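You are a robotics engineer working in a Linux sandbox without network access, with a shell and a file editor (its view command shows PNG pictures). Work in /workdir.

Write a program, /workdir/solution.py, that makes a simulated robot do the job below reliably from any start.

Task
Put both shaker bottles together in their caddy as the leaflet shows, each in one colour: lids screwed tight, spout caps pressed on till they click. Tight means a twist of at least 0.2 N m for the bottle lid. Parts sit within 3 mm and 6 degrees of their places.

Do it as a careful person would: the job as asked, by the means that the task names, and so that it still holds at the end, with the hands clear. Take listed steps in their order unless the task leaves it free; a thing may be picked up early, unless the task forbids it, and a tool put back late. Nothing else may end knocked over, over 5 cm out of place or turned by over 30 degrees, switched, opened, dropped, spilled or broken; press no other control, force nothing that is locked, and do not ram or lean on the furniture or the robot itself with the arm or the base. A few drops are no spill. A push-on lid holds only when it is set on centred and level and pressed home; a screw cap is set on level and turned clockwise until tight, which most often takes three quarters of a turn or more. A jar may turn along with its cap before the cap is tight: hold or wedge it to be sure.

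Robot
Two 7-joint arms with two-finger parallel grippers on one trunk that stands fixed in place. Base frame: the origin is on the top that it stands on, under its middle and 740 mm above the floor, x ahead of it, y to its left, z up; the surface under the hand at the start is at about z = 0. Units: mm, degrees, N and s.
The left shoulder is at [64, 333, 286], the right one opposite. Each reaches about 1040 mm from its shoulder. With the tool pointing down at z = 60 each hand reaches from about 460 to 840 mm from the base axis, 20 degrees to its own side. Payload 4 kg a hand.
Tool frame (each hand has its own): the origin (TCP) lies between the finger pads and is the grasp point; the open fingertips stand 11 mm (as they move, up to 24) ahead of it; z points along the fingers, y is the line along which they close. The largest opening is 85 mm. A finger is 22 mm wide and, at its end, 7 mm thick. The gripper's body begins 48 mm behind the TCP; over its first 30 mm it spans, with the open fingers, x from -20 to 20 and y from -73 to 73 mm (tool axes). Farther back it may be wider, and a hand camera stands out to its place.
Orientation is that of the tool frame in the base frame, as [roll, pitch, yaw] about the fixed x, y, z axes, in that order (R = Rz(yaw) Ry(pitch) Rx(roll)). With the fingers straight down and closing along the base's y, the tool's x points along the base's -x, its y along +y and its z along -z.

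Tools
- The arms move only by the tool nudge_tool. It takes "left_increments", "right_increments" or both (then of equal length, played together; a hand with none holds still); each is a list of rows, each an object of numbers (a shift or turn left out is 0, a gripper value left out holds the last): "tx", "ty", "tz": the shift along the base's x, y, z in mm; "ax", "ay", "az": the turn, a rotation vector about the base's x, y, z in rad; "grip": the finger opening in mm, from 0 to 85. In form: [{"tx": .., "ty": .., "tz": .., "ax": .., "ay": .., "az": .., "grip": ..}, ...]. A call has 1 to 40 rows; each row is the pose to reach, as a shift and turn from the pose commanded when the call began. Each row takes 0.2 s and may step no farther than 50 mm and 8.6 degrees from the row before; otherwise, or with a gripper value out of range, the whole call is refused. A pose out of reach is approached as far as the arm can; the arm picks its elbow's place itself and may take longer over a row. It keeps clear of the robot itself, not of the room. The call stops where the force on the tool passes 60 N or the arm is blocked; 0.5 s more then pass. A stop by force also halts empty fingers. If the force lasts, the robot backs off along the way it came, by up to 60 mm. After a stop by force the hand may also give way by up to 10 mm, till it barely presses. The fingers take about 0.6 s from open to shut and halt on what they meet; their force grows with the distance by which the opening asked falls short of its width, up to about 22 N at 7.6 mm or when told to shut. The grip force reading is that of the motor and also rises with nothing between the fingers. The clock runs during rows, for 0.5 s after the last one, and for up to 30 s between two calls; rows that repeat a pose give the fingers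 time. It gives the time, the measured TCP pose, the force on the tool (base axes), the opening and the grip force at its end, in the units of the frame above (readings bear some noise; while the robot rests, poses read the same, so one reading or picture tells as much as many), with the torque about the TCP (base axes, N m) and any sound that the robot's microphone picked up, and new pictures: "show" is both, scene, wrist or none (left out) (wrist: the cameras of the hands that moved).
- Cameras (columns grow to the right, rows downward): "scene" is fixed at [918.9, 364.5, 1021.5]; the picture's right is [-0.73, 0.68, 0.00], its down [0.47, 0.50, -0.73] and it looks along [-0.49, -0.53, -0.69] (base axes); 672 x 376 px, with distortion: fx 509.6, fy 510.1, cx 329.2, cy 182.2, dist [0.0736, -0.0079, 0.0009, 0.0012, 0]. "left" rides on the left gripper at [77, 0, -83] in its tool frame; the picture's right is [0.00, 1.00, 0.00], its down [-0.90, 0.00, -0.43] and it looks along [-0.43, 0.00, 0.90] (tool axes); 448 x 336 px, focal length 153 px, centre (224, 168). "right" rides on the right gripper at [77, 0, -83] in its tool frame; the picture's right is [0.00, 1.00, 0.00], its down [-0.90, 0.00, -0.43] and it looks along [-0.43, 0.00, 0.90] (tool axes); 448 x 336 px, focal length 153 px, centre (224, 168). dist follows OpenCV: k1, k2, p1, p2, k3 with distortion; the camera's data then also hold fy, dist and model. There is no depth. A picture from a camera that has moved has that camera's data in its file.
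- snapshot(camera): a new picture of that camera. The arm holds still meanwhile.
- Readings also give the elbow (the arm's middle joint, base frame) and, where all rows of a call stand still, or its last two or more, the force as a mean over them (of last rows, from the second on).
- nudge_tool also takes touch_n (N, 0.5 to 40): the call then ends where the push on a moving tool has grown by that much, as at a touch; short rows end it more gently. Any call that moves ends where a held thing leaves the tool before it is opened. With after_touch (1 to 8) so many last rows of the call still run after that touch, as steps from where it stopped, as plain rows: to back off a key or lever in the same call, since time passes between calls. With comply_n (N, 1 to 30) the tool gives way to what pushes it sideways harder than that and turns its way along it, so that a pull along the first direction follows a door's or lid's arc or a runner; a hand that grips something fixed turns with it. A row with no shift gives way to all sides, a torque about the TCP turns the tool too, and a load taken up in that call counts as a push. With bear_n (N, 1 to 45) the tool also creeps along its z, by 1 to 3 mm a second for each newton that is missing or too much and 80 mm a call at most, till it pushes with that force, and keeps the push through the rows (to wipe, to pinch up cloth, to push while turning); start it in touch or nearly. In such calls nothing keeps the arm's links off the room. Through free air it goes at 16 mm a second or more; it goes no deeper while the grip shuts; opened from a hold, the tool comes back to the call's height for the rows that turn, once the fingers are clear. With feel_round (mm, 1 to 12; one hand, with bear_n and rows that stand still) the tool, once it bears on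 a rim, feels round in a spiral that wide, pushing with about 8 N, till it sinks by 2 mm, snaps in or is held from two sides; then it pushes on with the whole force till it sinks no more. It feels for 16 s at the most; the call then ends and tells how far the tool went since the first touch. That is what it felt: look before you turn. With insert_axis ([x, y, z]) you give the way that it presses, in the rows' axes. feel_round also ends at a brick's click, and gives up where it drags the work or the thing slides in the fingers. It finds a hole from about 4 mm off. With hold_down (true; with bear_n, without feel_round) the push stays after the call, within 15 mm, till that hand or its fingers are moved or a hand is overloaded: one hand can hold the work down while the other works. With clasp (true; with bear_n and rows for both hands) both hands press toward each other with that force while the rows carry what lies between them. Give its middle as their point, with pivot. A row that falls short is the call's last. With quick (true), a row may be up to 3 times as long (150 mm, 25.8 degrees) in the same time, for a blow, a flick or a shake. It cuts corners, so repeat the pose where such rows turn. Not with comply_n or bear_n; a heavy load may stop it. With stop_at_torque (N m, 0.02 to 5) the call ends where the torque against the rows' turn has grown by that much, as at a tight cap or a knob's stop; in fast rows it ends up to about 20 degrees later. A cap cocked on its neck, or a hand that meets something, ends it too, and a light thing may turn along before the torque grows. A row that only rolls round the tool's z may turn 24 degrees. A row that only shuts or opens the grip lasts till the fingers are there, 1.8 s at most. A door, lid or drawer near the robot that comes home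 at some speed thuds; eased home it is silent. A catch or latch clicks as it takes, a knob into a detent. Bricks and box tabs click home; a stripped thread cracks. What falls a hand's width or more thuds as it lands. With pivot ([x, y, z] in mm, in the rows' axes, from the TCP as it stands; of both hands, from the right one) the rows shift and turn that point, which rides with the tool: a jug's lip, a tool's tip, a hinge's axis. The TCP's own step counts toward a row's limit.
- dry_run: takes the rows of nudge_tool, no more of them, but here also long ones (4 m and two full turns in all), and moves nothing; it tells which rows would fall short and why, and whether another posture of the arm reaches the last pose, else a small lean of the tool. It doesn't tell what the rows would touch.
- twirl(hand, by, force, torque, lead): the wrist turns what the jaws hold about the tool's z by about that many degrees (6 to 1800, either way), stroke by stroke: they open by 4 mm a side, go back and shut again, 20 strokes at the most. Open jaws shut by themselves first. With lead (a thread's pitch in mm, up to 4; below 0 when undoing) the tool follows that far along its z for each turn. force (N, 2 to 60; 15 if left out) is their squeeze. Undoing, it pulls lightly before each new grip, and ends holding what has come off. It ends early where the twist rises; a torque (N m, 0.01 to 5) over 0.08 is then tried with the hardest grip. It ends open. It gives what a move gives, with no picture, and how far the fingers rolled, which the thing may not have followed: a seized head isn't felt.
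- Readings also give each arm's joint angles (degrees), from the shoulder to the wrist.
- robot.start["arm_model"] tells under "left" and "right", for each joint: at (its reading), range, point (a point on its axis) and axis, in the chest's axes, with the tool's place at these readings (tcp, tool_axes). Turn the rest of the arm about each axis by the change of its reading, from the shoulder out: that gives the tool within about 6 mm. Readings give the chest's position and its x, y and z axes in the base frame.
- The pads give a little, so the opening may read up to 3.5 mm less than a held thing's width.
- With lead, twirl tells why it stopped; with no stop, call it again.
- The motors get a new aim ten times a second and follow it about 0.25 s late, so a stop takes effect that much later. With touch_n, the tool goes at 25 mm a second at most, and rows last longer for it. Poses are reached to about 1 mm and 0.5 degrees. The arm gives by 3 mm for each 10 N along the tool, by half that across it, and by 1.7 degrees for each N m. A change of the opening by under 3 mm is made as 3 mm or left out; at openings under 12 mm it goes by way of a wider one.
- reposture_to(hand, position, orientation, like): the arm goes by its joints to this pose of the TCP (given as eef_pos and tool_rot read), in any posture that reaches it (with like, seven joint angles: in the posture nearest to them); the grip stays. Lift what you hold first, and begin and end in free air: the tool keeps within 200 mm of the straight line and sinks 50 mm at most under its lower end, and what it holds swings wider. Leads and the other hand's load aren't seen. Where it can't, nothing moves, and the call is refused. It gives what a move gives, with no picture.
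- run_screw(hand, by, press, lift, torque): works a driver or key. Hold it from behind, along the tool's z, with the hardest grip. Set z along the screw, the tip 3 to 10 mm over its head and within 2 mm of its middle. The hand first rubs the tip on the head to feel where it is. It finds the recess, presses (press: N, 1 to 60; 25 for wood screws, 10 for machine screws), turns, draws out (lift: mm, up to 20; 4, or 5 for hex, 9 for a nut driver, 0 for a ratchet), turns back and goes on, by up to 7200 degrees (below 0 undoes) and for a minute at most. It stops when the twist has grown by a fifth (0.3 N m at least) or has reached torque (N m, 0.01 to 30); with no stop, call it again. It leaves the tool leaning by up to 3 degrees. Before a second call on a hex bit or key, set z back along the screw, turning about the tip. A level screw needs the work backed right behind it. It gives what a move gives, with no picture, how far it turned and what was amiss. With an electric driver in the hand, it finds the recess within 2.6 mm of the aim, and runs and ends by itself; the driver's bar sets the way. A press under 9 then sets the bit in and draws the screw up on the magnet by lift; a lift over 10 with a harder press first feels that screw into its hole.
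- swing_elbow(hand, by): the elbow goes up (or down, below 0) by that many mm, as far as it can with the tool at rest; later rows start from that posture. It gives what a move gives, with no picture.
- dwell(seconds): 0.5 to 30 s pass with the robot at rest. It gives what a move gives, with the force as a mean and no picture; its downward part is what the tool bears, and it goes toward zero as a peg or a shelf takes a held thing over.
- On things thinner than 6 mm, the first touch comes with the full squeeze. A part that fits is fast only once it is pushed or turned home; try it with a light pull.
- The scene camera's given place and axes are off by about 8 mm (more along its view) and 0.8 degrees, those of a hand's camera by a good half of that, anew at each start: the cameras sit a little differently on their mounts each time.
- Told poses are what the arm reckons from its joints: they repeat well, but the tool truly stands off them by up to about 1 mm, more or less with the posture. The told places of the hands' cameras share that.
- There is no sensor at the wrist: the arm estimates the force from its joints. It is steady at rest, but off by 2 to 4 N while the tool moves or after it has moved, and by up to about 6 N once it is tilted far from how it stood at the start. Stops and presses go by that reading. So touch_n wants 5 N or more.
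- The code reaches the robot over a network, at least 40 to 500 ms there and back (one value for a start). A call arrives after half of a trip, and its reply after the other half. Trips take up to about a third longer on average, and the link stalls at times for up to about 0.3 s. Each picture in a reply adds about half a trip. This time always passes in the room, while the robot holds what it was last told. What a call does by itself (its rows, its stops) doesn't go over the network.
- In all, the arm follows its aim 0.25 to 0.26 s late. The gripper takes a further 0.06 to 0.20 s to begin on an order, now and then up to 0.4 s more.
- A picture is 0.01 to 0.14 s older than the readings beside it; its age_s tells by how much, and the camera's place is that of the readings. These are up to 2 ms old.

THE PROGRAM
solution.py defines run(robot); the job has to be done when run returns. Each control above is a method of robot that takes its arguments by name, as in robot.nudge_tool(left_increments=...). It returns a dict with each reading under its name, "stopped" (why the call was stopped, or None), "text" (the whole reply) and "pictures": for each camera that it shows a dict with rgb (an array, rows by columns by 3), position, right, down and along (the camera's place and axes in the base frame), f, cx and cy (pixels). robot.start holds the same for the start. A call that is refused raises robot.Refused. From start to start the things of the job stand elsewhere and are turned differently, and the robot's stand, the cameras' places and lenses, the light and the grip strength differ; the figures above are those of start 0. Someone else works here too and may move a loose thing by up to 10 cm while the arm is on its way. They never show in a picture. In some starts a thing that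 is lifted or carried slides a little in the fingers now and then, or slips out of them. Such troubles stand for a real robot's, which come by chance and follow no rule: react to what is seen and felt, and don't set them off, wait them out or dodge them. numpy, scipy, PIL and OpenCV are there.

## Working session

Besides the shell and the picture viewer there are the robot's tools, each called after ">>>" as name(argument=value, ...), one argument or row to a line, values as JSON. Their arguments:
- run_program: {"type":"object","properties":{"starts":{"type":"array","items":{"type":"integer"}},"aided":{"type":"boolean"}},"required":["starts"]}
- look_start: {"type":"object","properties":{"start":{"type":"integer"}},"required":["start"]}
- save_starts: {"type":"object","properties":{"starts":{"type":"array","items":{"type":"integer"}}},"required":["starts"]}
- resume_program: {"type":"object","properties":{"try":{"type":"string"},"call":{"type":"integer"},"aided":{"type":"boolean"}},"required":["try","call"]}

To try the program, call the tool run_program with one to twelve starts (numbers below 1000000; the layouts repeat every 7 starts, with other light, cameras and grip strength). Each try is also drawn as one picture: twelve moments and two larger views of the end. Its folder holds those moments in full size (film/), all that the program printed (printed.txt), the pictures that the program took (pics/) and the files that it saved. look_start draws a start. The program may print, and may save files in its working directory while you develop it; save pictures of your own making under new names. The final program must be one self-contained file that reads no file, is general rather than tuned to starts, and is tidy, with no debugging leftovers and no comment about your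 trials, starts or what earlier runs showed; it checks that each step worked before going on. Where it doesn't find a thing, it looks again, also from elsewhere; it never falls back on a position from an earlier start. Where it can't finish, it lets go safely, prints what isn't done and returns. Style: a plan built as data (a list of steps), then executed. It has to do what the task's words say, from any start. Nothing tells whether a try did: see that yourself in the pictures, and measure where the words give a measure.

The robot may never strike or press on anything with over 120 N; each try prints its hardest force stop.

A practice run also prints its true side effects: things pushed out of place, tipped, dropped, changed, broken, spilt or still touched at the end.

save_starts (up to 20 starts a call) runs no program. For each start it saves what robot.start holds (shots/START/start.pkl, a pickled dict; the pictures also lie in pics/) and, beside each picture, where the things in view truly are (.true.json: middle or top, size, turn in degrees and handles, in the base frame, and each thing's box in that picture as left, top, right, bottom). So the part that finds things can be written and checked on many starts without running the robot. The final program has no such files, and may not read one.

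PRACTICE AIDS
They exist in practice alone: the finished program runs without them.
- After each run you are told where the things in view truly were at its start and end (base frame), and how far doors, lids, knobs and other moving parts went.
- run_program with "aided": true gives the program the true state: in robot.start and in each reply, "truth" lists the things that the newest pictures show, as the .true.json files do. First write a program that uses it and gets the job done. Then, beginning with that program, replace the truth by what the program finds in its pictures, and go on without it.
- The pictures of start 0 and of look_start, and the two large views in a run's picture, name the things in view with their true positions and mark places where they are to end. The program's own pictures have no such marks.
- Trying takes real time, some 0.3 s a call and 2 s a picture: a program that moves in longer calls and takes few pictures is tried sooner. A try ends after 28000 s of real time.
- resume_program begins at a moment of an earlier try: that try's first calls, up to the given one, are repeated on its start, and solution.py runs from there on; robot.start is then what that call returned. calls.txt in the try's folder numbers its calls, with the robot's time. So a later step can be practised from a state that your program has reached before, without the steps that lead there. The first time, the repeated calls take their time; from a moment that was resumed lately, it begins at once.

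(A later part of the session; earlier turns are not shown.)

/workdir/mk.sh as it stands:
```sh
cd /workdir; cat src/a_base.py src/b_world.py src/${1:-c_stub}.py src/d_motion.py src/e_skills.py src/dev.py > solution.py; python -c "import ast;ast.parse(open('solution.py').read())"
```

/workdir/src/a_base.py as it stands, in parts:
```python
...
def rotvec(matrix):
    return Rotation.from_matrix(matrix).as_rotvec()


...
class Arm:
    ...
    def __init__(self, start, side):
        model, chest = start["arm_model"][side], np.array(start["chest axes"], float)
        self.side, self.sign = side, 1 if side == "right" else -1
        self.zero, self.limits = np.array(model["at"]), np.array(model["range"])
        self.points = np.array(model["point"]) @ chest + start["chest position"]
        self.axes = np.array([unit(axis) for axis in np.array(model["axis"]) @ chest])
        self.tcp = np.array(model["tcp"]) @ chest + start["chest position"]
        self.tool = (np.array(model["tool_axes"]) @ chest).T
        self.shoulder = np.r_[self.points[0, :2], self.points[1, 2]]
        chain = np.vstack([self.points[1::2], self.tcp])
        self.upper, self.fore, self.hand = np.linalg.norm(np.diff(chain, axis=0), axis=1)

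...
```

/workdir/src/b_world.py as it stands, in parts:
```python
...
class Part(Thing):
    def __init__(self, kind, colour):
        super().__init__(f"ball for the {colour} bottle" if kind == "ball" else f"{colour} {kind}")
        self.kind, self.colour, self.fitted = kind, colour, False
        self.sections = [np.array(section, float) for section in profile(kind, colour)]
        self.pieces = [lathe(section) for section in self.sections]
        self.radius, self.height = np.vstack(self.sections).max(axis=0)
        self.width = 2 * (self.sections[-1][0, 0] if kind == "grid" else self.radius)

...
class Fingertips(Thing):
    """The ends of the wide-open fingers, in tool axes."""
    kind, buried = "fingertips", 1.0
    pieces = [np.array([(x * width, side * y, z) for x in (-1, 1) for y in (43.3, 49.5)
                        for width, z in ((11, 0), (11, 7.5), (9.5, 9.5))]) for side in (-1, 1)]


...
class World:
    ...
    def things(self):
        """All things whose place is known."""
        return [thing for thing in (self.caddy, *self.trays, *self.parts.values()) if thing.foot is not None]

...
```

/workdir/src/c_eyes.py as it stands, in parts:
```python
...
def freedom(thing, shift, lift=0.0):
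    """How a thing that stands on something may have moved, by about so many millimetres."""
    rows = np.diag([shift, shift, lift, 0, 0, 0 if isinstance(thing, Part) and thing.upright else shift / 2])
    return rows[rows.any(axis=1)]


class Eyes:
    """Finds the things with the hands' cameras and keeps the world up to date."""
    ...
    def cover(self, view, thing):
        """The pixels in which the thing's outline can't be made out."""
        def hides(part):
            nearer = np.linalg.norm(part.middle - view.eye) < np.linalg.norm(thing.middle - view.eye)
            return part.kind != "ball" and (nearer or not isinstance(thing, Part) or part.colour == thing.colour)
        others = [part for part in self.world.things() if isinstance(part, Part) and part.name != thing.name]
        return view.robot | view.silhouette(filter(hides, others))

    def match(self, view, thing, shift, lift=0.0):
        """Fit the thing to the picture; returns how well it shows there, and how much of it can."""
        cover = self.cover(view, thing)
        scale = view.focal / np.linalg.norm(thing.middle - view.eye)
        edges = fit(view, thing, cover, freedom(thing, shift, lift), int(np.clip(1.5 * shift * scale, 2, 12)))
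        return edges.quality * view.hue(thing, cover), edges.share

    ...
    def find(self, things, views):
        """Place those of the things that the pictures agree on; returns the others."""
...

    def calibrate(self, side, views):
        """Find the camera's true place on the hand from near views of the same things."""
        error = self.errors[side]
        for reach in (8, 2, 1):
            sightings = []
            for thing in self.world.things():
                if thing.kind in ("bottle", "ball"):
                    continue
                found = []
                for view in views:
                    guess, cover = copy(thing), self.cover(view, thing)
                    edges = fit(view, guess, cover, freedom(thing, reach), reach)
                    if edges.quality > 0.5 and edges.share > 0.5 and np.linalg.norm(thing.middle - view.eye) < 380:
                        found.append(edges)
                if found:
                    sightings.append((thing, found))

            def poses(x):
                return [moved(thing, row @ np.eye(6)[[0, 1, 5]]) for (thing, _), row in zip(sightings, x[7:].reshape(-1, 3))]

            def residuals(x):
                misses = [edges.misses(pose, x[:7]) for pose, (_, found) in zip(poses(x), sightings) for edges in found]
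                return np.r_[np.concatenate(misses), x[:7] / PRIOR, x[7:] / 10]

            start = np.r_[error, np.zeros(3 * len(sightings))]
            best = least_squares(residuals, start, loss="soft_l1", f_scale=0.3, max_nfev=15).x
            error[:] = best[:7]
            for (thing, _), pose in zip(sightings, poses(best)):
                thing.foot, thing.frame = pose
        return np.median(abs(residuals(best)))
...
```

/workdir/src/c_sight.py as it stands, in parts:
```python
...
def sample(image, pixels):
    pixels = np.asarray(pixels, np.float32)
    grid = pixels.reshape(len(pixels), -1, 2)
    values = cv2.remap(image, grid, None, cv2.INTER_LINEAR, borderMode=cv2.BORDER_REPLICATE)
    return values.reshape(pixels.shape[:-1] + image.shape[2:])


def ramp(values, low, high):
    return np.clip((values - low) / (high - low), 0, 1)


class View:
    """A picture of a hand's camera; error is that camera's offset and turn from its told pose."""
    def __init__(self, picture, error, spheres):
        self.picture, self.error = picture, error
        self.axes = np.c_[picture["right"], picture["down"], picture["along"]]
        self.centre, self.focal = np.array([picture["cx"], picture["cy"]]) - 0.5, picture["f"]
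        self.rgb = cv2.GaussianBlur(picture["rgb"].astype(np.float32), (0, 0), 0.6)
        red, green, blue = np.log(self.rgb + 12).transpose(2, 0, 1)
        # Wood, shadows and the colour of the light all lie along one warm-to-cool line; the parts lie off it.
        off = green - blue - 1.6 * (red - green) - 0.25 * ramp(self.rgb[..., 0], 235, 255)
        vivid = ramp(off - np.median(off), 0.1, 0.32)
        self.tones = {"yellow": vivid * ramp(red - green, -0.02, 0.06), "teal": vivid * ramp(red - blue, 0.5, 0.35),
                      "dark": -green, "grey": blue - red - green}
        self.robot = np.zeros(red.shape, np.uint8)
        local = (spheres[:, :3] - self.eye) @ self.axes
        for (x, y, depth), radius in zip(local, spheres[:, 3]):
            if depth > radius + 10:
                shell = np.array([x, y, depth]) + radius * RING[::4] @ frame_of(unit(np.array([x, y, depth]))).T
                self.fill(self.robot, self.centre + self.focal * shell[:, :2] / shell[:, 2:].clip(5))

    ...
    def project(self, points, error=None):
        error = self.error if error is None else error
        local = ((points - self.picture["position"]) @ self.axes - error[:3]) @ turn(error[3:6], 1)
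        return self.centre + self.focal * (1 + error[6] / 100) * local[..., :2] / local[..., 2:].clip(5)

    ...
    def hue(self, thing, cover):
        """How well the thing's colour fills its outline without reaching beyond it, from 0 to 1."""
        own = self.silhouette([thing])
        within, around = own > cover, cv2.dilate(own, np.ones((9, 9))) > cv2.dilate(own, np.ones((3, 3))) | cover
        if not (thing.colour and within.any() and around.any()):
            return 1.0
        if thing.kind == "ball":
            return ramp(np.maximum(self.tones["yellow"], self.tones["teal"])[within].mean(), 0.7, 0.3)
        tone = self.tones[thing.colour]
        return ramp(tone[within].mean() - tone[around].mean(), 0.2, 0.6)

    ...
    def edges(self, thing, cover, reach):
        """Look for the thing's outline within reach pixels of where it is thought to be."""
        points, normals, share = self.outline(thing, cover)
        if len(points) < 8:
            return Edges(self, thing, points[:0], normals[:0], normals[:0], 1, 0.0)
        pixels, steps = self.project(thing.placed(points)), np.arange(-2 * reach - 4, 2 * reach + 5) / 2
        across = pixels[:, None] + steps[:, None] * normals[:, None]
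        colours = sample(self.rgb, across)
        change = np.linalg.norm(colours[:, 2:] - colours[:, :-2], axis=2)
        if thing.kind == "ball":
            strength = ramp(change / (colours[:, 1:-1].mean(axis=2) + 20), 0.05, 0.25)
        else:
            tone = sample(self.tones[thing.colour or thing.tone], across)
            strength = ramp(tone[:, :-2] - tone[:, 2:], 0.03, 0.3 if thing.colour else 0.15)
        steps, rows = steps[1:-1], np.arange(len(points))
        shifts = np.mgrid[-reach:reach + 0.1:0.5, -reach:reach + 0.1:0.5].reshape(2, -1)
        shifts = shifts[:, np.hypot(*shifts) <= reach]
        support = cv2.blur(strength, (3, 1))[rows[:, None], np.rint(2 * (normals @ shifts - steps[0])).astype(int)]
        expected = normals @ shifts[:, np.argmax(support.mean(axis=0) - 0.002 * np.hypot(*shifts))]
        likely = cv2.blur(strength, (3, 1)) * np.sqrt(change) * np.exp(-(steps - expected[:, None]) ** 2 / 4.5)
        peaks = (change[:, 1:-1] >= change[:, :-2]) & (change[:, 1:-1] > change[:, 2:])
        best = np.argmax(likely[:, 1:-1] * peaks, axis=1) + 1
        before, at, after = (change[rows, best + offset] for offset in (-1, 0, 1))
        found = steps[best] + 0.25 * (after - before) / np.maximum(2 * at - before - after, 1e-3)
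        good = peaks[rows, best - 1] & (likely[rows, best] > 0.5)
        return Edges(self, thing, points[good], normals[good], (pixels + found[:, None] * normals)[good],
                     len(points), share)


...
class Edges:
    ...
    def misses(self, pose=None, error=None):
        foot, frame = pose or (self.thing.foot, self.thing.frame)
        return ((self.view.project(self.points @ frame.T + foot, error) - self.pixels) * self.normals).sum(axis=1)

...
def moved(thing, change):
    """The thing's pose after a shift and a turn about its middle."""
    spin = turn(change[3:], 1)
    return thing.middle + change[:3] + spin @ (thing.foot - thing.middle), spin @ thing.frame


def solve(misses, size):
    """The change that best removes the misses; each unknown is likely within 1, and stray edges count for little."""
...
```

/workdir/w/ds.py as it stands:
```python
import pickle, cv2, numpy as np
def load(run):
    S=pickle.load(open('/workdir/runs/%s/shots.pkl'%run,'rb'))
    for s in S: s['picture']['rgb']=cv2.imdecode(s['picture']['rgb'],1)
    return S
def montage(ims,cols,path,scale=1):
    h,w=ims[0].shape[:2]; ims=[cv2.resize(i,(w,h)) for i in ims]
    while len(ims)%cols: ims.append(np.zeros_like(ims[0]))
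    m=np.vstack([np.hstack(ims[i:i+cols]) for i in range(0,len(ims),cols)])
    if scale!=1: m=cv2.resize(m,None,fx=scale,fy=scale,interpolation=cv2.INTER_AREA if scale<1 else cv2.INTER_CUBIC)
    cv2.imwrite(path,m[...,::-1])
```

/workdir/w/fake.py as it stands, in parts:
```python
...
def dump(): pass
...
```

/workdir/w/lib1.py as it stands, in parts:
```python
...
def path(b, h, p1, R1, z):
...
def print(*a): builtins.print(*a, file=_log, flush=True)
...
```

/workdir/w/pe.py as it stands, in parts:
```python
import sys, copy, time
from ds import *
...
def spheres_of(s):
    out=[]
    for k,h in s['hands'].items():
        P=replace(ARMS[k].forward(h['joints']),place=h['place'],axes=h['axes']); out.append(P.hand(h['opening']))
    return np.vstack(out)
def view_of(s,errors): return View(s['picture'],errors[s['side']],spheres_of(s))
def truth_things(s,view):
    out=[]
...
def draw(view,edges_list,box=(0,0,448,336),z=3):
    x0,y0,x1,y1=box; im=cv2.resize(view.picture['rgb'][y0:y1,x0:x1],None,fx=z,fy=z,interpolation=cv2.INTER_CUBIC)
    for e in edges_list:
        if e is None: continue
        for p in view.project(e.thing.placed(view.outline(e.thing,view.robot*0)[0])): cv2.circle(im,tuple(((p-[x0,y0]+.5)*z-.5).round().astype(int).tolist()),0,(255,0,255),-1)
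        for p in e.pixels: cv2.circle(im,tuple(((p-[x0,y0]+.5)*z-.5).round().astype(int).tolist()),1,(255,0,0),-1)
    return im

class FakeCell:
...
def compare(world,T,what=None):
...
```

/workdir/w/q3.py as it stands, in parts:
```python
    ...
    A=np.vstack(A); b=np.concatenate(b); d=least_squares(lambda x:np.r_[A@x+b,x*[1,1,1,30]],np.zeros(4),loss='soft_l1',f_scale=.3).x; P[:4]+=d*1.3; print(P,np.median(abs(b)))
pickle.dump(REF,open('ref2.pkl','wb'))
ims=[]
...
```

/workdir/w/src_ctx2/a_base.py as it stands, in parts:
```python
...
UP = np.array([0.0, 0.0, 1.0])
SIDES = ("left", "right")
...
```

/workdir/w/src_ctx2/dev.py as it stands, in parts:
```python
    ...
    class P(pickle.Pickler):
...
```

View /workdir/w/a.png

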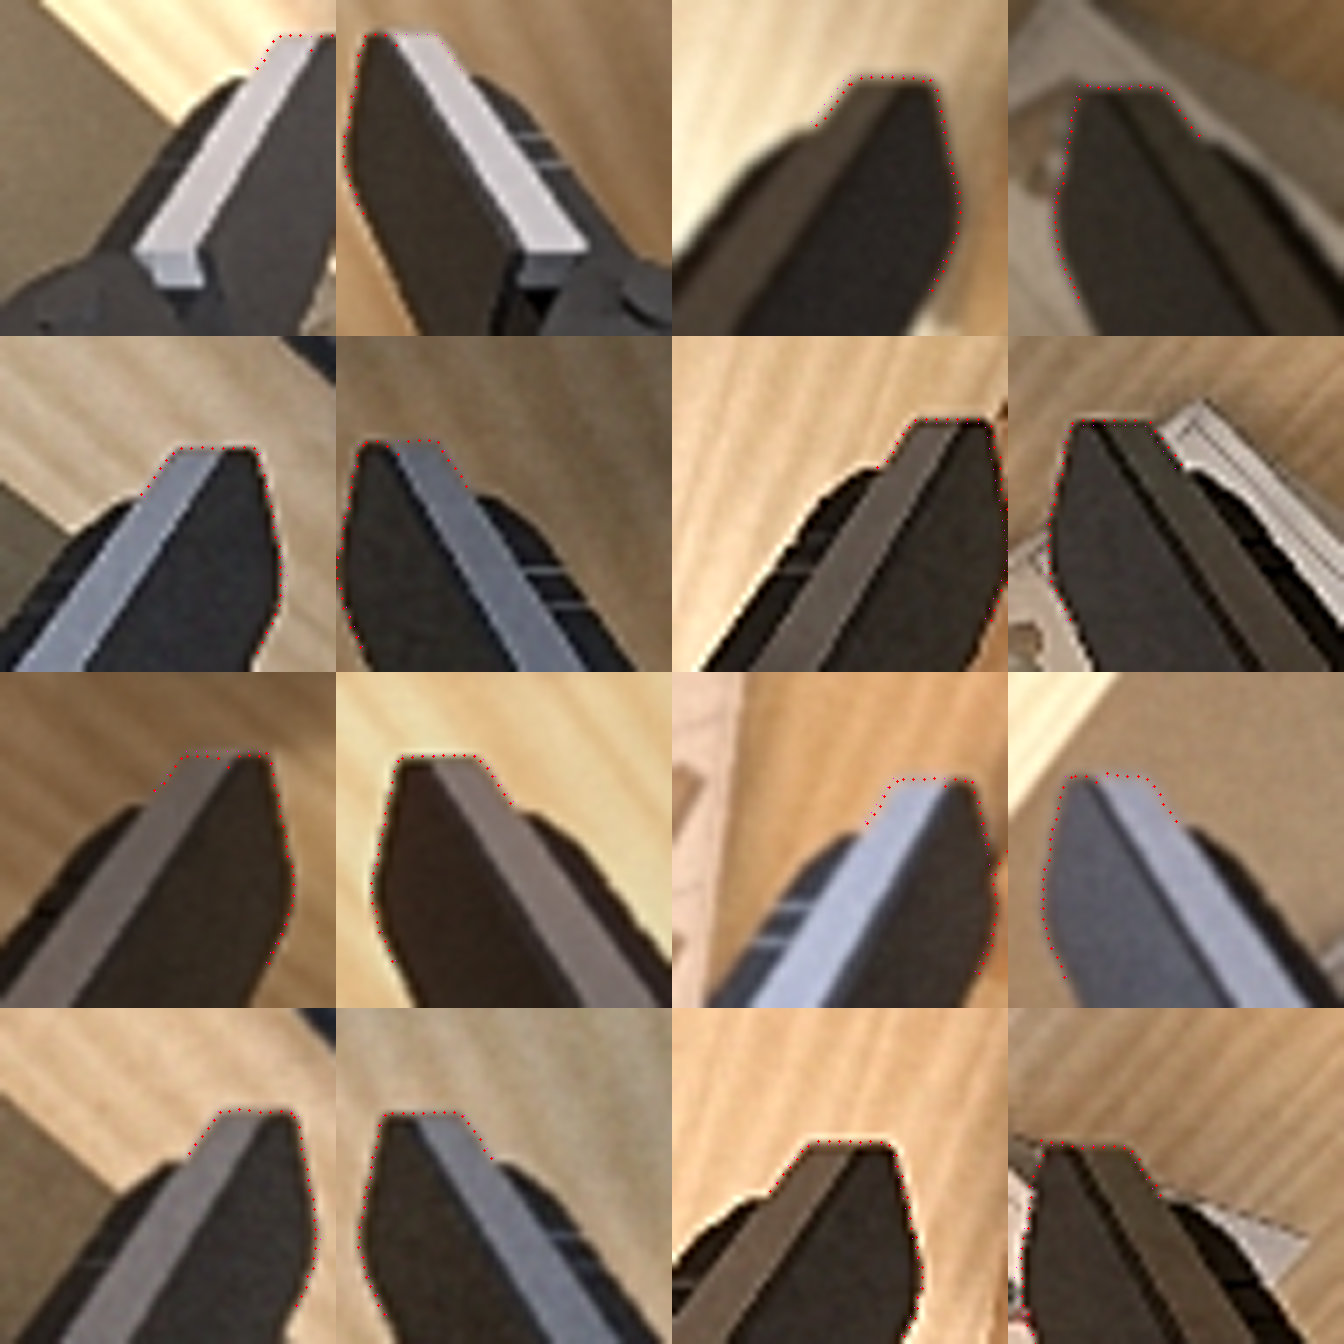

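```bash
cd /workdir/w; cat > q4.py <<'E'
from pe import *
REF=pickle.load(open('ref2.pkl','rb'))
def tips(p):
    yi,yo,zt,w,cz,cw=p
    return [np.array([(x*ww,side*y,z) for x in (-1,1) for y in (yi,yo) for ww,z in ((w,0),(w,zt-cz),(w-cw,zt))]) for side in (-1,1)]
Fingertips.pieces=tips([42.66,49.88,10.73,10.22,2,1.5])
import collections
for run in REF:
    S=[s for s in load(run) if s['side']!='scene' and s['tag'] in ('survey','close')]
    for side in SIDES:
        rows=[]
        for s in S:
            if s['side']!=side: continue
            v=view_of(s,REF[run]); h=s['hands'][side]; f=Fingertips('t'); f.foot,f.frame=h['place'],h['axes']; e=v.edges(f,v.robot*0,2); Q=e.points; m=e.misses()
            grp=np.select([(Q[:,0]>0)&(abs(Q[:,1])>49.8),(Q[:,0]>0)&(abs(Q[:,1])>42.7),(Q[:,2]>10.7)&(Q[:,0]>0),(Q[:,2]>10.7),Q[:,2]>8.7],[0,1,2,3,4],5)
            rows.append([np.median(m[(grp==g)&(np.sign(Q[:,1])==sg)]) if ((grp==g)&(np.sign(Q[:,1])==sg)).any() else np.nan for sg in (-1,1) for g in range(6)])
            cam=h['axes'].T@(s['picture']['position']-h['place'])
        print(run[-2:],side[0],np.nanmedian(rows,0),'sd',np.nanstd(rows,0).mean().round(2),h['opening'],cam)
E
python q4.py 2>/dev/null
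```

```text
21 l [ 0.17  0.01 -0.09  0.05  0.17 -0.26  0.36  0.5   0.08  0.05  0.17  0.04] sd 0.14 85.0 [ 77.52   0.38 -82.01]
21 r [-0.05 -0.29  0.22  0.18  0.51  0.25 -0.06 -0.31  0.05  0.15  0.53  0.09] sd 0.44 85.0 [ 76.96  -0.41 -82.9 ]
22 l [-0.17 -0.04  0.04  0.12  0.38 -0.2   0.06 -0.15  0.39  0.32  0.37 -0.01] sd 0.29 85.2 [ 76.99  -0.25 -83.53]
22 r [-0.1  -0.43 -0.19 -0.16  0.16 -0.26 -0.14 -0.64 -0.3  -0.17  0.09 -0.07] sd 0.38 85.2 [ 76.3    0.1  -82.83]
23 l [ 0.25  0.5  -0.01 -0.07  0.08 -0.41 -0.02  0.43  0.26  0.19  0.22  0.05] sd 0.35 85.1 [ 77.12  -0.33 -83.5 ]
23 r [ 0.78  0.49 -0.12 -0.07  0.2  -0.39  0.55  0.54  0.    0.01  0.21 -0.11] sd 0.5 85.1 [ 76.36   0.05 -83.  ]
25 l [ 0.15  0.07 -0.01  0.07  0.45 -0.08  0.1  -0.    0.12  0.16  0.21  0.04] sd 0.17 85.1 [ 76.84  -0.03 -83.34]
25 r [-0.16 -0.34  0.1   0.16  0.22 -0.19 -0.38 -0.06 -0.09  0.02  0.29 -0.12] sd 0.53 85.1 [ 76.56   0.17 -82.9 ]
```

```bash
cd /workdir/w; cat > q5.py <<'E'
from pe import *
for run in ('022_start21','022_start22','022_start23'):
    S=[s for s in load(run) if s['side']!='scene']
    for side in SIDES:
        R=[]
        for s in S:
            if s['side']!=side: continue
            h=s['hands'][side]; P=s['picture']; A=h['axes'].T@np.c_[P['right'],P['down'],P['along']]
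            R.append(np.r_[h['axes'].T@(P['position']-h['place']),np.degrees(rotvec(A@np.array([[0,1,0],[-.9,0,-.43],[-.43,0,.9]]))),P['age_s'] if 'age_s' in P else 0])
        R=np.array(R); print(run,side,len(R),R.mean(0),R.std(0)); 
    print(R[:12])
print(S[5]['picture'].keys(), S[5]['picture']['position'], S[5]['hands']['right']['place'])
E
python q5.py 2>/dev/null
```

```text
022_start21 left 35 [ 77.4    0.16 -81.99  -0.01   0.05  -0.03   0.11] [0.29 0.23 0.26 0.03 0.04 0.08 0.01]
022_start21 right 61 [ 76.82  -0.09 -82.9    0.01   0.05  -0.03   0.11] [0.28 0.24 0.21 0.05 0.04 0.05 0.01]
[[ 77.3    0.2  -83.1    0.     0.07  -0.02   0.11]
 [ 76.53   0.23 -82.97   0.01  -0.    -0.06   0.1 ]
 [ 76.55  -0.07 -82.74   0.03  -0.02  -0.01   0.11]
 [ 77.    -0.22 -83.     0.03   0.    -0.05   0.12]
 [ 76.74   0.34 -82.84  -0.06   0.1   -0.02   0.1 ]
 [ 76.82   0.16 -82.6    0.05   0.03  -0.09   0.11]
 [ 76.72   0.07 -83.3    0.04   0.11  -0.01   0.09]
 [ 76.88  -0.29 -83.07   0.06  -0.02  -0.06   0.11]
 [ 77.35   0.05 -83.1    0.04   0.12  -0.01   0.11]
 [ 76.96  -0.41 -82.9    0.02   0.03  -0.01   0.1 ]
 [ 76.57   0.16 -82.81  -0.01   0.04   0.01   0.11]
 [ 76.37  -0.01 -83.17  -0.05   0.11  -0.07   0.12]]
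022_start22 left 37 [ 77.15  -0.15 -83.64  -0.06   0.05   0.06   0.04] [0.2  0.22 0.27 0.04 0.04 0.05 0.01]
022_start22 right 59 [ 76.81   0.24 -82.92  -0.     0.03   0.07   0.04] [0.22 0.25 0.17 0.06 0.04 0.03 0.01]
[[ 76.66  -0.23 -82.63   0.03   0.13   0.02   0.04]
 [ 76.88   0.65 -82.94  -0.01   0.05   0.07   0.04]
 [ 76.51   0.28 -82.77   0.02  -0.06   0.02   0.03]
 [ 76.59  -0.01 -82.63   0.01   0.06   0.05   0.05]
 [ 77.2   -0.05 -82.77   0.     0.09   0.03   0.05]
 [ 76.61   0.24 -83.     0.05   0.01   0.08   0.04]
 [ 76.88   0.26 -82.8   -0.09   0.07   0.11   0.03]
 [ 76.55   0.09 -82.7    0.01   0.04   0.09   0.03]
 [ 76.9   -0.42 -83.17   0.01   0.11   0.09   0.03]
 [ 76.3    0.1  -82.83   0.04   0.07   0.07   0.03]
 [ 77.19   0.37 -82.91   0.     0.08   0.08   0.03]
 [ 77.     0.52 -83.08  -0.05   0.03   0.1    0.03]]
022_start23 left 18 [ 76.96  -0.16 -83.62   0.01   0.11  -0.01   0.04] [0.26 0.21 0.28 0.05 0.03 0.03 0.01]
022_start23 right 67 [ 76.87   0.09 -83.    -0.01   0.04  -0.     0.04] [0.3  0.23 0.19 0.08 0.06 0.04 0.01]
[[ 77.1   -0.25 -82.8    0.09   0.11   0.01   0.04]
 [ 76.9    0.13 -83.07  -0.02   0.1   -0.05   0.03]
 [ 76.9    0.17 -82.8   -0.09   0.     0.03   0.04]
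 [ 76.58   0.27 -82.9    0.03  -0.03  -0.03   0.04]
 [ 77.17  -0.42 -82.76   0.03   0.13  -0.02   0.04]
 [ 76.89   0.53 -83.17  -0.06   0.07  -0.01   0.04]
 [ 77.37   0.06 -82.81  -0.02   0.06   0.03   0.03]
 [ 76.63   0.06 -82.9   -0.05  -0.03  -0.05   0.03]
 [ 77.06  -0.03 -83.     0.13  -0.02   0.03   0.04]
 [ 76.36   0.05 -83.     0.04   0.03  -0.     0.05]
 [ 76.97   0.34 -82.5    0.09  -0.19   0.01   0.04]
 [ 76.69   0.06 -82.87  -0.     0.03  -0.     0.03]]
dict_keys(['position', 'right', 'down', 'along', 'f', 'cx', 'cy', 'age_s', 'rgb']) [ 144.1 -110.3  254.7] [  94.3 -708.8  339.8]
```

```bash
cd /workdir; python - <<'E'
p='src/b_world.py'; s=open(p).read()
s=s.replace('''for y in (43.3, 49.5)
                        for width, z in ((11, 0), (11, 7.5), (9.5, 9.5))])''','''for y in (42.6, 49.9)
                        for width, z in ((10.3, 0), (10.3, 8.5), (8.5, 10.7))])''')
open(p,'w').write(s)
p='src/c_eyes.py'; s=open(p).read()
s=s[:s.index('    def calibrate(')]+'''    def calibrate(self, side, views):
        """Find the camera's true place on the hand from its fingertips and from near views of the same things."""
        error = self.errors[side]
        for reach in (10, 2, 1):
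            tips = [fit(view, copy(view.tips), 0 * view.robot, np.eye(6)[:3] * reach, reach + 1) for view in views]
            tips = [replace(edges, thing=edges.view.tips) for edges in tips if edges.quality > 0.6]
            groups = []
            for thing in self.world.things():
                near = [view for view in views if np.linalg.norm(thing.middle - view.eye) < 400]
                found = [fit(view, copy(thing), self.cover(view, thing), freedom(thing, reach), reach) for view in near]
                found = [edges for edges in found if edges.quality > 0.5 and edges.share > 0.5]
                if found and thing.kind != "ball":
                    groups.append((thing, found))

            def poses(x):
                return [moved(thing, np.r_[10 * dx, 10 * dy, 0, 0, 0, spin]) for (thing, _), (dx, dy, spin) in zip(groups, x[7:].reshape(-1, 3))]

            def misses(x):
                seen = [edges.misses(pose, x[:7] * CAMERA_ERROR) * (0.3 if thing.kind == "bottle" else 1)
                        for pose, (thing, found) in zip(poses(x), groups) for edges in found]
                return np.concatenate(seen + TIPW * [edges.misses(None, x[:7] * CAMERA_ERROR) for edges in tips])

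            change = solve(misses, 7 + 3 * len(groups))
            error[:] = change[:7] * CAMERA_ERROR
            for (thing, _), pose in zip(groups, poses(change)):
                thing.foot, thing.frame = pose
        return np.median(abs(misses(change))), len(tips)
CAMERA_ERROR = np.array([2, 2, 3, 0.15, 0.15, 0.15, 0.1]); TIPW = 3
'''
open(p,'w').write(s)
p='w/pe.py'; s=open(p).read()
s=s.replace("def view_of(s,errors): return View(s['picture'],errors[s['side']],spheres_of(s))","""def view_of(s,errors):
    v=View(s['picture'],errors[s['side']],spheres_of(s)); h=s['hands'][s['side']]; v.tips=Fingertips('t'); v.tips.foot,v.tips.frame=h['place'],h['axes']; return v""")
s=s.replace("import sys, copy, time","import sys, time")
open(p,'w').write(s)
E
cd w; cat > q6.py <<'E'
from pe import *
REF=pickle.load(open('ref2.pkl','rb')); OUT={}; import os, copy as cp
W=pickle.load(open('surv.pkl','rb')) if os.path.exists('surv.pkl') else {}
for run in sys.argv[1:]:
    S=load(run); e=Eyes(FakeCell()); w=e.world; SV=[s for s in S if s['tag']=='survey']; V=[view_of(s,e.errors) for s in SV]
    T=sum([truth_things(s,v) for s,v in zip(SV,V)],[])
    if run not in W:
        for group in ([*w.trays],[w.caddy],[p for p in w.parts.values() if p.kind!='ball'],[p for p in w.parts.values() if p.kind=='ball']): e.find(group,V)
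        W[run]={t.name:(t.foot,t.frame) for t in w.things()}; pickle.dump(W,open('surv.pkl','wb'))
    for t in [w.caddy,*w.trays,*w.parts.values()]:
        if t.name in W[run]: t.foot,t.frame=W[run][t.name]
    print(run,compare(w,T))
    for side in SIDES:
        t=time.time(); r=e.calibrate(side,[view_of(s,e.errors) for s in S if s['tag']=='close' and s['side']==side])
        print(' ',side,'%.1fs'%(time.time()-t),np.round(r,2),e.errors[side],'-ref',e.errors[side]-REF[run][side]); print('   ',compare(w,T))
    OUT[run]=(e.errors,{t.name:(t.foot,t.frame) for t in w.things()})
pickle.dump(OUT,open('cal.pkl','wb'))
E
rm -f surv.pkl; python q6.py 022_start21 022_start22 022_start23 019_start25 2>&1 | sed 's/np.float64//g'
```

```text
022_start21 cad  2.2,-0.6 y-0.7 | tra  -0.8,-6.2 y-0.4 | tra  6.6,4.5 y0.2 | boty 1.5,-6.1 | bott -3.1,-7.9 | baly 1.6,-0.7 | balt 0.8,-4.0 | griy 5.1,1.4 | grit 3.4,1.7 | lidy 1.1,2.7 | lidt 1.7,3.3 | capy 4.8,0.0 | capt 6.5,0.3
  left 0.4s [0.29 3.  ] [ -1.88   5.39 -10.69  -0.15  -0.19   0.03  -0.16] -ref [-0.24 -0.88  0.98 -0.02  0.13 -0.23 -0.04]
    cad  1.0,0.1 y0.1 | tra  -0.8,-6.2 y-0.4 | tra  0.5,0.2 y0.6 | boty 1.5,-6.1 | bott -3.1,-7.9 | baly 1.6,-0.7 | balt 0.8,-4.0 | griy -0.2,-0.2 | grit 0.0,-0.4 | lidy -0.1,-0.8 | lidt -0.0,-0.6 | capy 0.0,-0.5 | capt 6.5,0.3
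  right 0.6s [0.31 6.  ] [ 0.57  3.42  8.18 -0.04 -0.36 -0.47 -0.24] -ref [-0.02  0.82 -0.08  0.15  0.01  0.08  0.54]
    cad  0.2,0.0 y-0.0 | tra  -0.9,0.5 y-0.1 | tra  0.8,0.5 y0.4 | boty -1.2,0.0 | bott -0.3,-0.6 | baly 1.6,-0.7 | balt 0.8,-4.0 | griy -0.1,0.1 | grit -0.4,-0.5 | lidy -0.7,-0.5 | lidt -0.1,-0.3 | capy -0.4,-0.8 | capt 6.5,0.3
022_start22 cad  -0.8,2.5 y-0.4 | tra  -2.1,1.4 y-0.4 | tra  0.6,0.4 y-0.4 | boty 0.6,-3.3 | bott -3.3,-1.9 | baly -0.9,-5.4 | balt -0.9,0.4 | griy 1.5,0.4 | grit 1.7,0.4 | lidy 3.1,0.2 | lidt 2.6,0.5 | capy 2.1,-0.8 | capt 3.3,-0.8
  left 0.5s [0.19 4.  ] [ 3.19 -0.38  2.55  0.11 -0.04  0.2  -0.07] -ref [-0.14 -0.    0.78 -0.01  0.03 -0.12 -0.46]
    cad  0.3,-0.1 y-0.1 | tra  -2.1,1.4 y-0.4 | tra  -0.0,0.1 y0.2 | boty 0.6,-3.3 | bott -3.3,-1.9 | baly -0.9,-5.4 | balt -0.9,0.4 | griy -0.2,0.9 | grit -0.3,0.3 | lidy -0.4,-0.4 | lidt -0.3,-0.1 | capy -0.0,-0.0 | capt 0.3,0.2
  right 0.6s [0.18 6.  ] [-2.7   1.17 -1.3  -0.16  0.1  -0.09  0.03] -ref [ 0.7   0.14  0.   -0.06 -0.23  0.17 -0.08]
    cad  0.3,-0.1 y-0.1 | tra  -0.5,-0.4 y-0.4 | tra  -0.9,0.2 y-0.2 | boty -1.3,-0.2 | bott -0.3,-0.1 | baly -0.9,-5.4 | balt -0.9,0.4 | griy -0.7,0.2 | grit -1.4,-0.1 | lidy -1.6,-0.4 | lidt -0.9,0.1 | capy -1.1,-1.0 | capt -0.4,-0.8
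022_start23 cad  2.2,4.2 y0.3 | tra  0.0,-1.7 y0.3 | tra  3.0,2.5 y-0.8 | boty 0.8,-0.2 | bott 0.9,-1.5 | baly 1.3,4.4 | balt -4.7,-1.0 | griy 3.4,-1.1 | grit 3.3,4.3 | lidy 3.5,-0.8 | lidt 0.6,-3.7 | capy 3.9,6.6 | capt 4.9,7.8
  left 0.3s [0.18 3.  ] [ 0.82  2.57  6.15 -0.07 -0.22 -0.12 -0.09] -ref [-0.17 -0.13 -0.66 -0.04  0.01  0.01  0.84]
    cad  2.2,4.2 y0.3 | tra  0.4,0.2 y0.0 | tra  3.0,2.5 y-0.8 | boty 0.3,0.3 | bott 0.5,0.0 | baly 1.3,4.4 | balt -4.7,-1.0 | griy 3.4,-1.1 | grit 3.3,4.3 | lidy 3.5,-0.8 | lidt 0.6,-3.7 | capy 3.9,6.6 | capt 4.9,7.8
  right 0.6s [0.24 6.  ] [-1.97 -1.43  0.39 -0.46  0.32  0.14 -0.21] -ref [-0.69 -0.09 -0.85  0.13  0.34 -0.03  0.23]
    cad  1.3,-0.4 y0.7 | tra  -0.1,-0.3 y0.4 | tra  -0.6,-1.4 y-0.1 | boty -0.3,0.1 | bott 0.3,0.1 | baly 1.3,4.4 | balt -4.7,-1.0 | griy -0.7,-1.1 | grit -0.8,-0.7 | lidy 0.1,-0.2 | lidt 0.3,-1.2 | capy -0.5,-0.9 | capt -0.5,-2.2
019_start25 cad  -4.1,4.7 y-0.6 | tra  -2.7,-2.1 y-0.2 | tra  -2.5,3.3 y-0.1 | boty 1.6,0.9 | bott -6.5,-12.2 | baly -0.9,-1.9 | balt 4.5,1.5 | griy -4.7,14.3 | grit -3.5,11.5 | lidy 2.4,17.7 | lidt 2.7,19.2 | capy -2.3,10.8 | capt -2.0,2.7
  left 0.4s [0.19 4.  ] [-0.75 -0.09  0.24  0.25  0.17 -0.14 -0.18] -ref [ 0.16 -0.14 -0.35 -0.07 -0.05  0.11  0.22]
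    cad  -0.5,0.1 y-0.2 | tra  -2.7,-2.1 y-0.2 | tra  -0.3,0.3 y-0.1 | boty 1.6,0.9 | bott -6.5,-12.2 | baly -0.9,-1.9 | balt 4.5,1.5 | griy 0.1,0.2 | grit 0.2,-0.3 | lidy -1.0,0.3 | lidt -0.2,0.8 | capy 0.3,-0.4 | capt -2.0,2.7
  right 0.6s [0.34 4.  ] [ 3.37 -1.51  7.72  0.1   0.17 -0.18 -0.17] -ref [-0.06  0.82 -0.22  0.18  0.02 -0.04 -0.16]
    cad  -1.0,1.6 y0.1 | tra  -1.2,1.0 y-0.4 | tra  -1.7,-1.3 y-0.1 | boty -1.4,-0.2 | bott -0.4,0.4 | baly -0.9,-1.9 | balt 4.5,1.5 | griy -0.3,-0.0 | grit 0.1,-0.8 | lidy -1.5,-0.2 | lidt -0.7,0.4 | capy 0.6,-0.4 | capt -0.5,0.4
```

```bash
cd /workdir/w; cat > q7.py <<'E'
from pe import *
REF=pickle.load(open('ref2.pkl','rb')); ims=[]
for run,I in (('022_start21',(5,6,7,8,12,13)),('019_start25',(5,6,7,8,13,14))):
    S=load(run)
    for i in I:
        s=S[i]; v=view_of(s,REF[run]); T=truth_things(s,v); C=[t for t in T if t.kind=='cap']
        if not C: continue
        th=max(C,key=lambda t:t.foot[1]); th2=Part('cap','teal'); th2.foot=th.foot.copy()
        e=fit(v,th2,v.robot,freedom(th2,3),3); c=v.project(th.middle).astype(int); x0,y0=max(c[0]-20,0),max(c[1]-20,0)
        im=draw(v,[e],(x0,y0,x0+40,y0+40),6); t=cv2.resize(v.tones['teal'][y0:y0+40,x0:x0+40],None,fx=6,fy=6); ims+=[im,np.dstack([t*255]*3).astype(np.uint8)]
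        print(run,i,round(e.quality,2),round(v.hue(th2,v.robot),2),th2.foot-th.foot,v.rgb[c[1],c[0]])
montage(ims,6,'a.png')
E
python q7.py
```

```text
022_start21 5 0.25 1.0 [ 0.8  -0.39  0.  ] [ 58.48 175.27 186.2 ]
022_start21 6 0.52 1.0 [ 0.27 -0.42  0.  ] [ 63.43 183.15 187.37]
022_start21 7 0.07 1.0 [-0.44 -1.01  0.  ] [ 58.63 181.37 184.8 ]
022_start21 8 0.36 1.0 [ 0.19 -0.5   0.  ] [ 51.91 168.36 171.2 ]
022_start21 12 0.0 1.0 [0. 0. 0.] [ 50.   165.5  174.08]
022_start21 13 0.17 1.0 [-0.13  0.58  0.  ] [ 55.26 172.56 182.01]
019_start25 5 0.45 1.0 [-0.93  0.43  0.  ] [ 57.03 130.79 130.4 ]
019_start25 6 0.51 1.0 [ 0.66 -0.37  0.  ] [ 65.74 153.43 155.95]
019_start25 7 0.07 1.0 [-0.48 -0.25  0.  ] [ 48.95 135.62 140.37]
019_start25 8 0.37 1.0 [ 0.36 -0.2   0.  ] [ 54.12 146.02 149.16]
019_start25 13 0.36 1.0 [-0.28 -0.8   0.  ] [ 50.9  130.17 128.5 ]
019_start25 14 0.69 1.0 [-0.54  0.18  0.  ] [ 63.52 145.73 143.  ]
```

View /workdir/w/a.png

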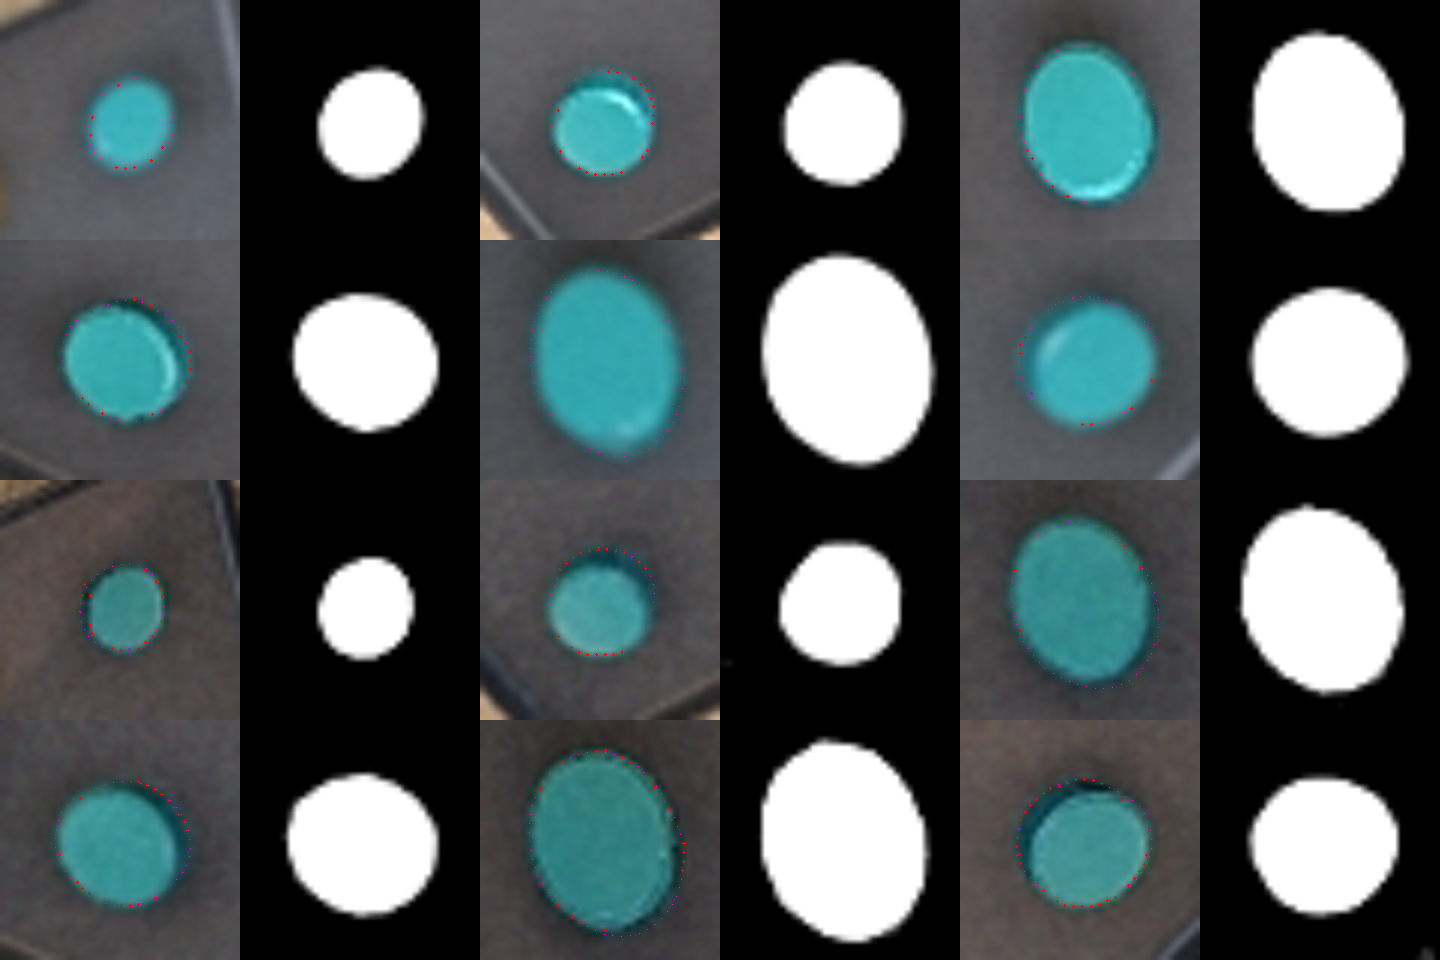

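```bash
cd /workdir; python - <<'E'
p='src/c_sight.py'; s=open(p).read()
s=s.replace('vivid = ramp(off - np.median(off), 0.1, 0.32)','vivid = (off - np.median(off) - 0.1).clip(0) / 0.22')
s=s.replace('''            return ramp(np.maximum(self.tones["yellow"], self.tones["teal"])[within].mean(), 0.7, 0.3)
        tone = self.tones[thing.colour]
''','''            return ramp((self.tones["yellow"] + self.tones["teal"]).clip(0, 1)[within].mean(), 0.7, 0.3)
        tone = self.tones[thing.colour].clip(0, 1)
''')
s=s.replace('''            tone = sample(self.tones[thing.colour or thing.tone], across)
            strength = ramp(tone[:, :-2] - tone[:, 2:], 0.03, 0.3 if thing.colour else 0.15)
''','''            tone = sample(self.tones[thing.tone], across).clip(None, 1 if thing.kind == "bottle" else 4)
            strength = ramp(tone[:, :-2] - tone[:, 2:], 0.03, 0.4 if thing.colour else 0.15)
''')
open(p,'w').write(s)
p='src/b_world.py'; s=open(p).read()
s=s.replace('self.kind, self.colour, self.fitted = kind, colour, False','self.kind, self.colour, self.tone, self.fitted = kind, colour, colour, False')
open(p,'w').write(s)
E
cd w; python q7.py; cat > q8.py <<'E'
from pe import *
import collections
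CAL=pickle.load(open('cal.pkl','rb')); G=collections.defaultdict(list); rng=np.random.default_rng(0)
for run in CAL:
    S=load(run); e=Eyes(FakeCell()); e.errors=CAL[run][0]
    for i,s in enumerate(S):
        if s['side']=='scene' or s['tag'] in ('spy','start','survey'): continue
        v=view_of(s,e.errors); T=truth_things(s,v); e.world.things=lambda: T
        for th in T:
            if th.kind=='bottle' and abs(th.foot[2]-10)<1.5: th.buried=26
            if th.kind=='ball': th.name+=str(id(th))
        for th in T:
            held=any(h['load'] and np.linalg.norm(h['place']-th.middle)<45 for h in s['hands'].values()); dist=np.linalg.norm(th.middle-v.eye)
            if getattr(th,'tilt',0)>3 or held or dist>400: continue
            g=copy(th); g.foot=g.foot+rng.normal(size=3)*[2,2,0]; q,sh=e.match(v,g,3)
            if sh<0.35: continue
            px=v.project(th.middle); central=abs(px[0]-224)<40 and dist<230
            G[th.kind,th.colour if th.kind=='bottle' else '', th.foot[2]>8,'C' if central else ' '].append([q,sh,*((g.foot-th.foot)@s['hands'][s['side']]['axes'])[:2],i,int(run[-2:])])
for k in sorted(G):
    A=np.array(G[k]); print(k,len(A),'q',np.percentile(A[:,0],[0,5,25,50]),'share',np.percentile(A[:,1],[5,50]),'err',A[:,2:4].mean(0),A[:,2:4].std(0),abs(A[:,2:4]).max(0),'worst',A[np.argmin(A[:,0]),4:])
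E
python q8.py
```

```text
022_start21 5 0.88 1.0 [ 0.04 -0.61  0.  ] [ 58.48 175.27 186.2 ]
022_start21 6 0.88 1.0 [ 0.19 -0.23  0.  ] [ 63.43 183.15 187.37]
022_start21 7 0.51 1.0 [-0.71 -1.52  0.  ] [ 58.63 181.37 184.8 ]
022_start21 8 0.82 1.0 [-0.2  -0.64  0.  ] [ 51.91 168.36 171.2 ]
022_start21 12 0.65 1.0 [-0.24 -0.82  0.  ] [ 50.   165.5  174.08]
022_start21 13 0.75 1.0 [-0.37  0.05  0.  ] [ 55.26 172.56 182.01]
019_start25 5 0.77 1.0 [-1.17 -0.    0.  ] [ 57.03 130.79 130.4 ]
019_start25 6 0.8 1.0 [ 0.43 -0.24  0.  ] [ 65.74 153.43 155.95]
019_start25 7 0.64 1.0 [-0.02 -0.39  0.  ] [ 48.95 135.62 140.37]
019_start25 8 0.75 1.0 [-0.24 -0.33  0.  ] [ 54.12 146.02 149.16]
019_start25 13 0.7 1.0 [-0.33 -1.06  0.  ] [ 50.9  130.17 128.5 ]
019_start25 14 0.86 1.0 [-0.72 -0.05  0.  ] [ 63.52 145.73 143.  ]
('ball', '', np.False_, ' ') 68 q [0.21 0.26 0.45 0.6 ] share [0.57 1.  ] err [ 0.67 -0.02] [1.77 2.18] [7.46 7.23] worst [11. 21.]
('ball', '', np.False_, 'C') 19 q [0.21 0.28 0.45 0.53] share [1. 1.] err [-0.43  0.23] [1.24 1.8 ] [3.63 6.41] worst [23. 23.]
('bottle', 'teal', np.False_, ' ') 16 q [0.56 0.56 0.69 0.77] share [0.75 0.99] err [0.42 0.65] [0.49 1.  ] [1.19 3.25] worst [20. 25.]
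('bottle', 'teal', np.False_, 'C') 21 q [0.6  0.62 0.71 0.74] share [0.72 1.  ] err [0.22 0.14] [0.94 0.44] [2.66 1.05] worst [ 8. 23.]
('bottle', 'teal', np.True_, ' ') 50 q [0.   0.25 0.6  0.66] share [0.39 0.89] err [-1.1   0.47] [1.65 1.94] [6.11 5.91] worst [93. 21.]
('bottle', 'teal', np.True_, 'C') 24 q [0.04 0.54 0.6  0.7 ] share [0.5 1. ] err [-0.1  -0.13] [1.36 1.21] [4.07 3.93] worst [87. 22.]
('bottle', 'yellow', np.False_, ' ') 8 q [0.52 0.57 0.66 0.73] share [0.97 1.  ] err [-0.39  0.31] [0.5  0.66] [1.27 1.22] worst [11. 21.]
('bottle', 'yellow', np.False_, 'C') 17 q [0.41 0.56 0.64 0.74] share [1. 1.] err [-0.42  0.36] [0.62 0.64] [1.27 1.51] worst [10. 21.]
('bottle', 'yellow', np.True_, ' ') 50 q [0.33 0.37 0.52 0.58] share [0.36 0.73] err [-0.05  0.24] [2.29 1.8 ] [7.73 4.4 ] worst [82. 23.]
('bottle', 'yellow', np.True_, 'C') 22 q [0.17 0.48 0.53 0.61] share [0.42 1.  ] err [0.15 0.22] [1.45 1.75] [4.76 6.07] worst [61. 22.]
('caddy', '', np.False_, ' ') 109 q [0.19 0.24 0.29 0.41] share [0.39 0.52] err [0.23 0.18] [1.28 0.79] [5.29 2.2 ] worst [56. 23.]
('caddy', '', np.False_, 'C') 2 q [0.91 0.91 0.91 0.91] share [0.76 0.82] err [ 0.37 -0.23] [0.11 0.1 ] [0.47 0.33] worst [21. 25.]
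('cap', '', np.False_, ' ') 124 q [0.   0.67 0.83 0.88] share [0.48 1.  ] err [0.06 0.49] [0.9  0.93] [2.36 3.26] worst [85. 21.]
('cap', '', np.False_, 'C') 21 q [0.52 0.58 0.75 0.81] share [0.56 1.  ] err [0.25 0.14] [0.76 0.35] [1.67 0.69] worst [35. 21.]
('cap', '', np.True_, ' ') 10 q [0.01 0.02 0.17 0.26] share [0.43 0.45] err [-0.24  0.57] [0.59 1.39] [1.13 2.64] worst [93. 21.]
('cap', '', np.True_, 'C') 4 q [0.   0.12 0.62 0.9 ] share [0.37 0.41] err [0.51 0.51] [0.39 0.85] [0.92 1.47] worst [89. 21.]
('grid', '', np.False_, ' ') 61 q [0.66 0.7  0.85 0.96] share [0.58 1.  ] err [-0.12  0.25] [0.83 1.14] [2.39 3.55] worst [ 9. 22.]
('grid', '', np.False_, 'C') 24 q [0.57 0.65 0.82 0.87] share [0.85 1.  ] err [-0.33  0.07] [0.6  0.43] [1.5  1.08] worst [32. 23.]
('lid', '', np.False_, ' ') 96 q [0.69 0.77 0.84 0.89] share [0.64 1.  ] err [ 0.03 -0.15] [0.7  0.67] [1.56 2.09] worst [13. 21.]
('lid', '', np.False_, 'C') 22 q [0.73 0.8  0.88 0.91] share [0.98 1.  ] err [ 0.05 -0.04] [0.75 0.29] [1.31 0.74] worst [39. 21.]
('lid', '', np.True_, ' ') 36 q [0.32 0.45 0.7  0.82] share [0.37 0.58] err [-0.05  0.2 ] [0.9  0.97] [2.12 2.04] worst [69. 21.]
('lid', '', np.True_, 'C') 66 q [0.   0.36 0.85 0.9 ] share [0.6  0.75] err [0.06 0.11] [0.57 0.76] [1.5  1.92] worst [89. 21.]
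('tray', '', np.False_, ' ') 103 q [0.52 0.69 0.83 0.89] share [0.42 0.86] err [-0.2   0.21] [1.06 0.78] [4.1  2.44] worst [62. 21.]
('tray', '', np.False_, 'C') 27 q [0.55 0.76 0.82 0.89] share [0.44 0.69] err [0.14 0.01] [0.82 0.79] [2.15 2.41] worst [32. 21.]
```

```bash
cd /workdir/w; cat > q9.py <<'E'
from pe import *
CAL=pickle.load(open('cal.pkl','rb')); rng=np.random.default_rng(0); ims=[]; kind=sys.argv[1]
for run in CAL:
    S=load(run); e=Eyes(FakeCell()); e.errors=CAL[run][0]
    for i,s in enumerate(S):
        if s['side']=='scene' or s['tag'] in ('spy','start','survey','close'): continue
        if kind=='bottle' and not s['hands'][s['side']]['load']: continue
        v=view_of(s,e.errors); T=truth_things(s,v); e.world.things=lambda: T
        for th in T:
            if th.kind=='bottle' and abs(th.foot[2]-10)<1.5: th.buried=26
            if th.kind=='ball': th.name+=str(id(th))
        for th in T:
            held=any(h['load'] and np.linalg.norm(h['place']-th.middle)<45 for h in s['hands'].values()); dist=np.linalg.norm(th.middle-v.eye); px=v.project(th.middle)
            if th.kind!=kind or held or not(abs(px[0]-224)<25 and dist<250 and px[1]>90) or (th.foot[2]>8)!=(kind=='bottle'): continue
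            if kind=='bottle' and s['hands'][s['side']]['load'][0] in('cap','bottle'): continue
            g=copy(th); g.foot=g.foot+rng.normal(size=3)*[1,1,0]; q,sh=e.match(v,g,3); ed=v.edges(g,e.cover(v,g),1)
            c=v.project(g.middle+(20*UP if kind=='bottle' else 0)).astype(int); R=24 if kind=='ball' else 40
            im=draw(v,[ed],(c[0]-R,c[1]-R,c[0]+R,c[1]+R),240//(2*R)); d=(g.foot-th.foot)@s['hands'][s['side']]['axes']; cv2.putText(im,'%.2f %.1f %.1f'%(q,*d[:2]),(2,14),0,.55,(255,255,255),2); ims.append(im)
montage(ims[:24],6,'a.png')
E
python q9.py ball; cp a.png b.png; python q9.py bottle
```

```text
(no output)
```

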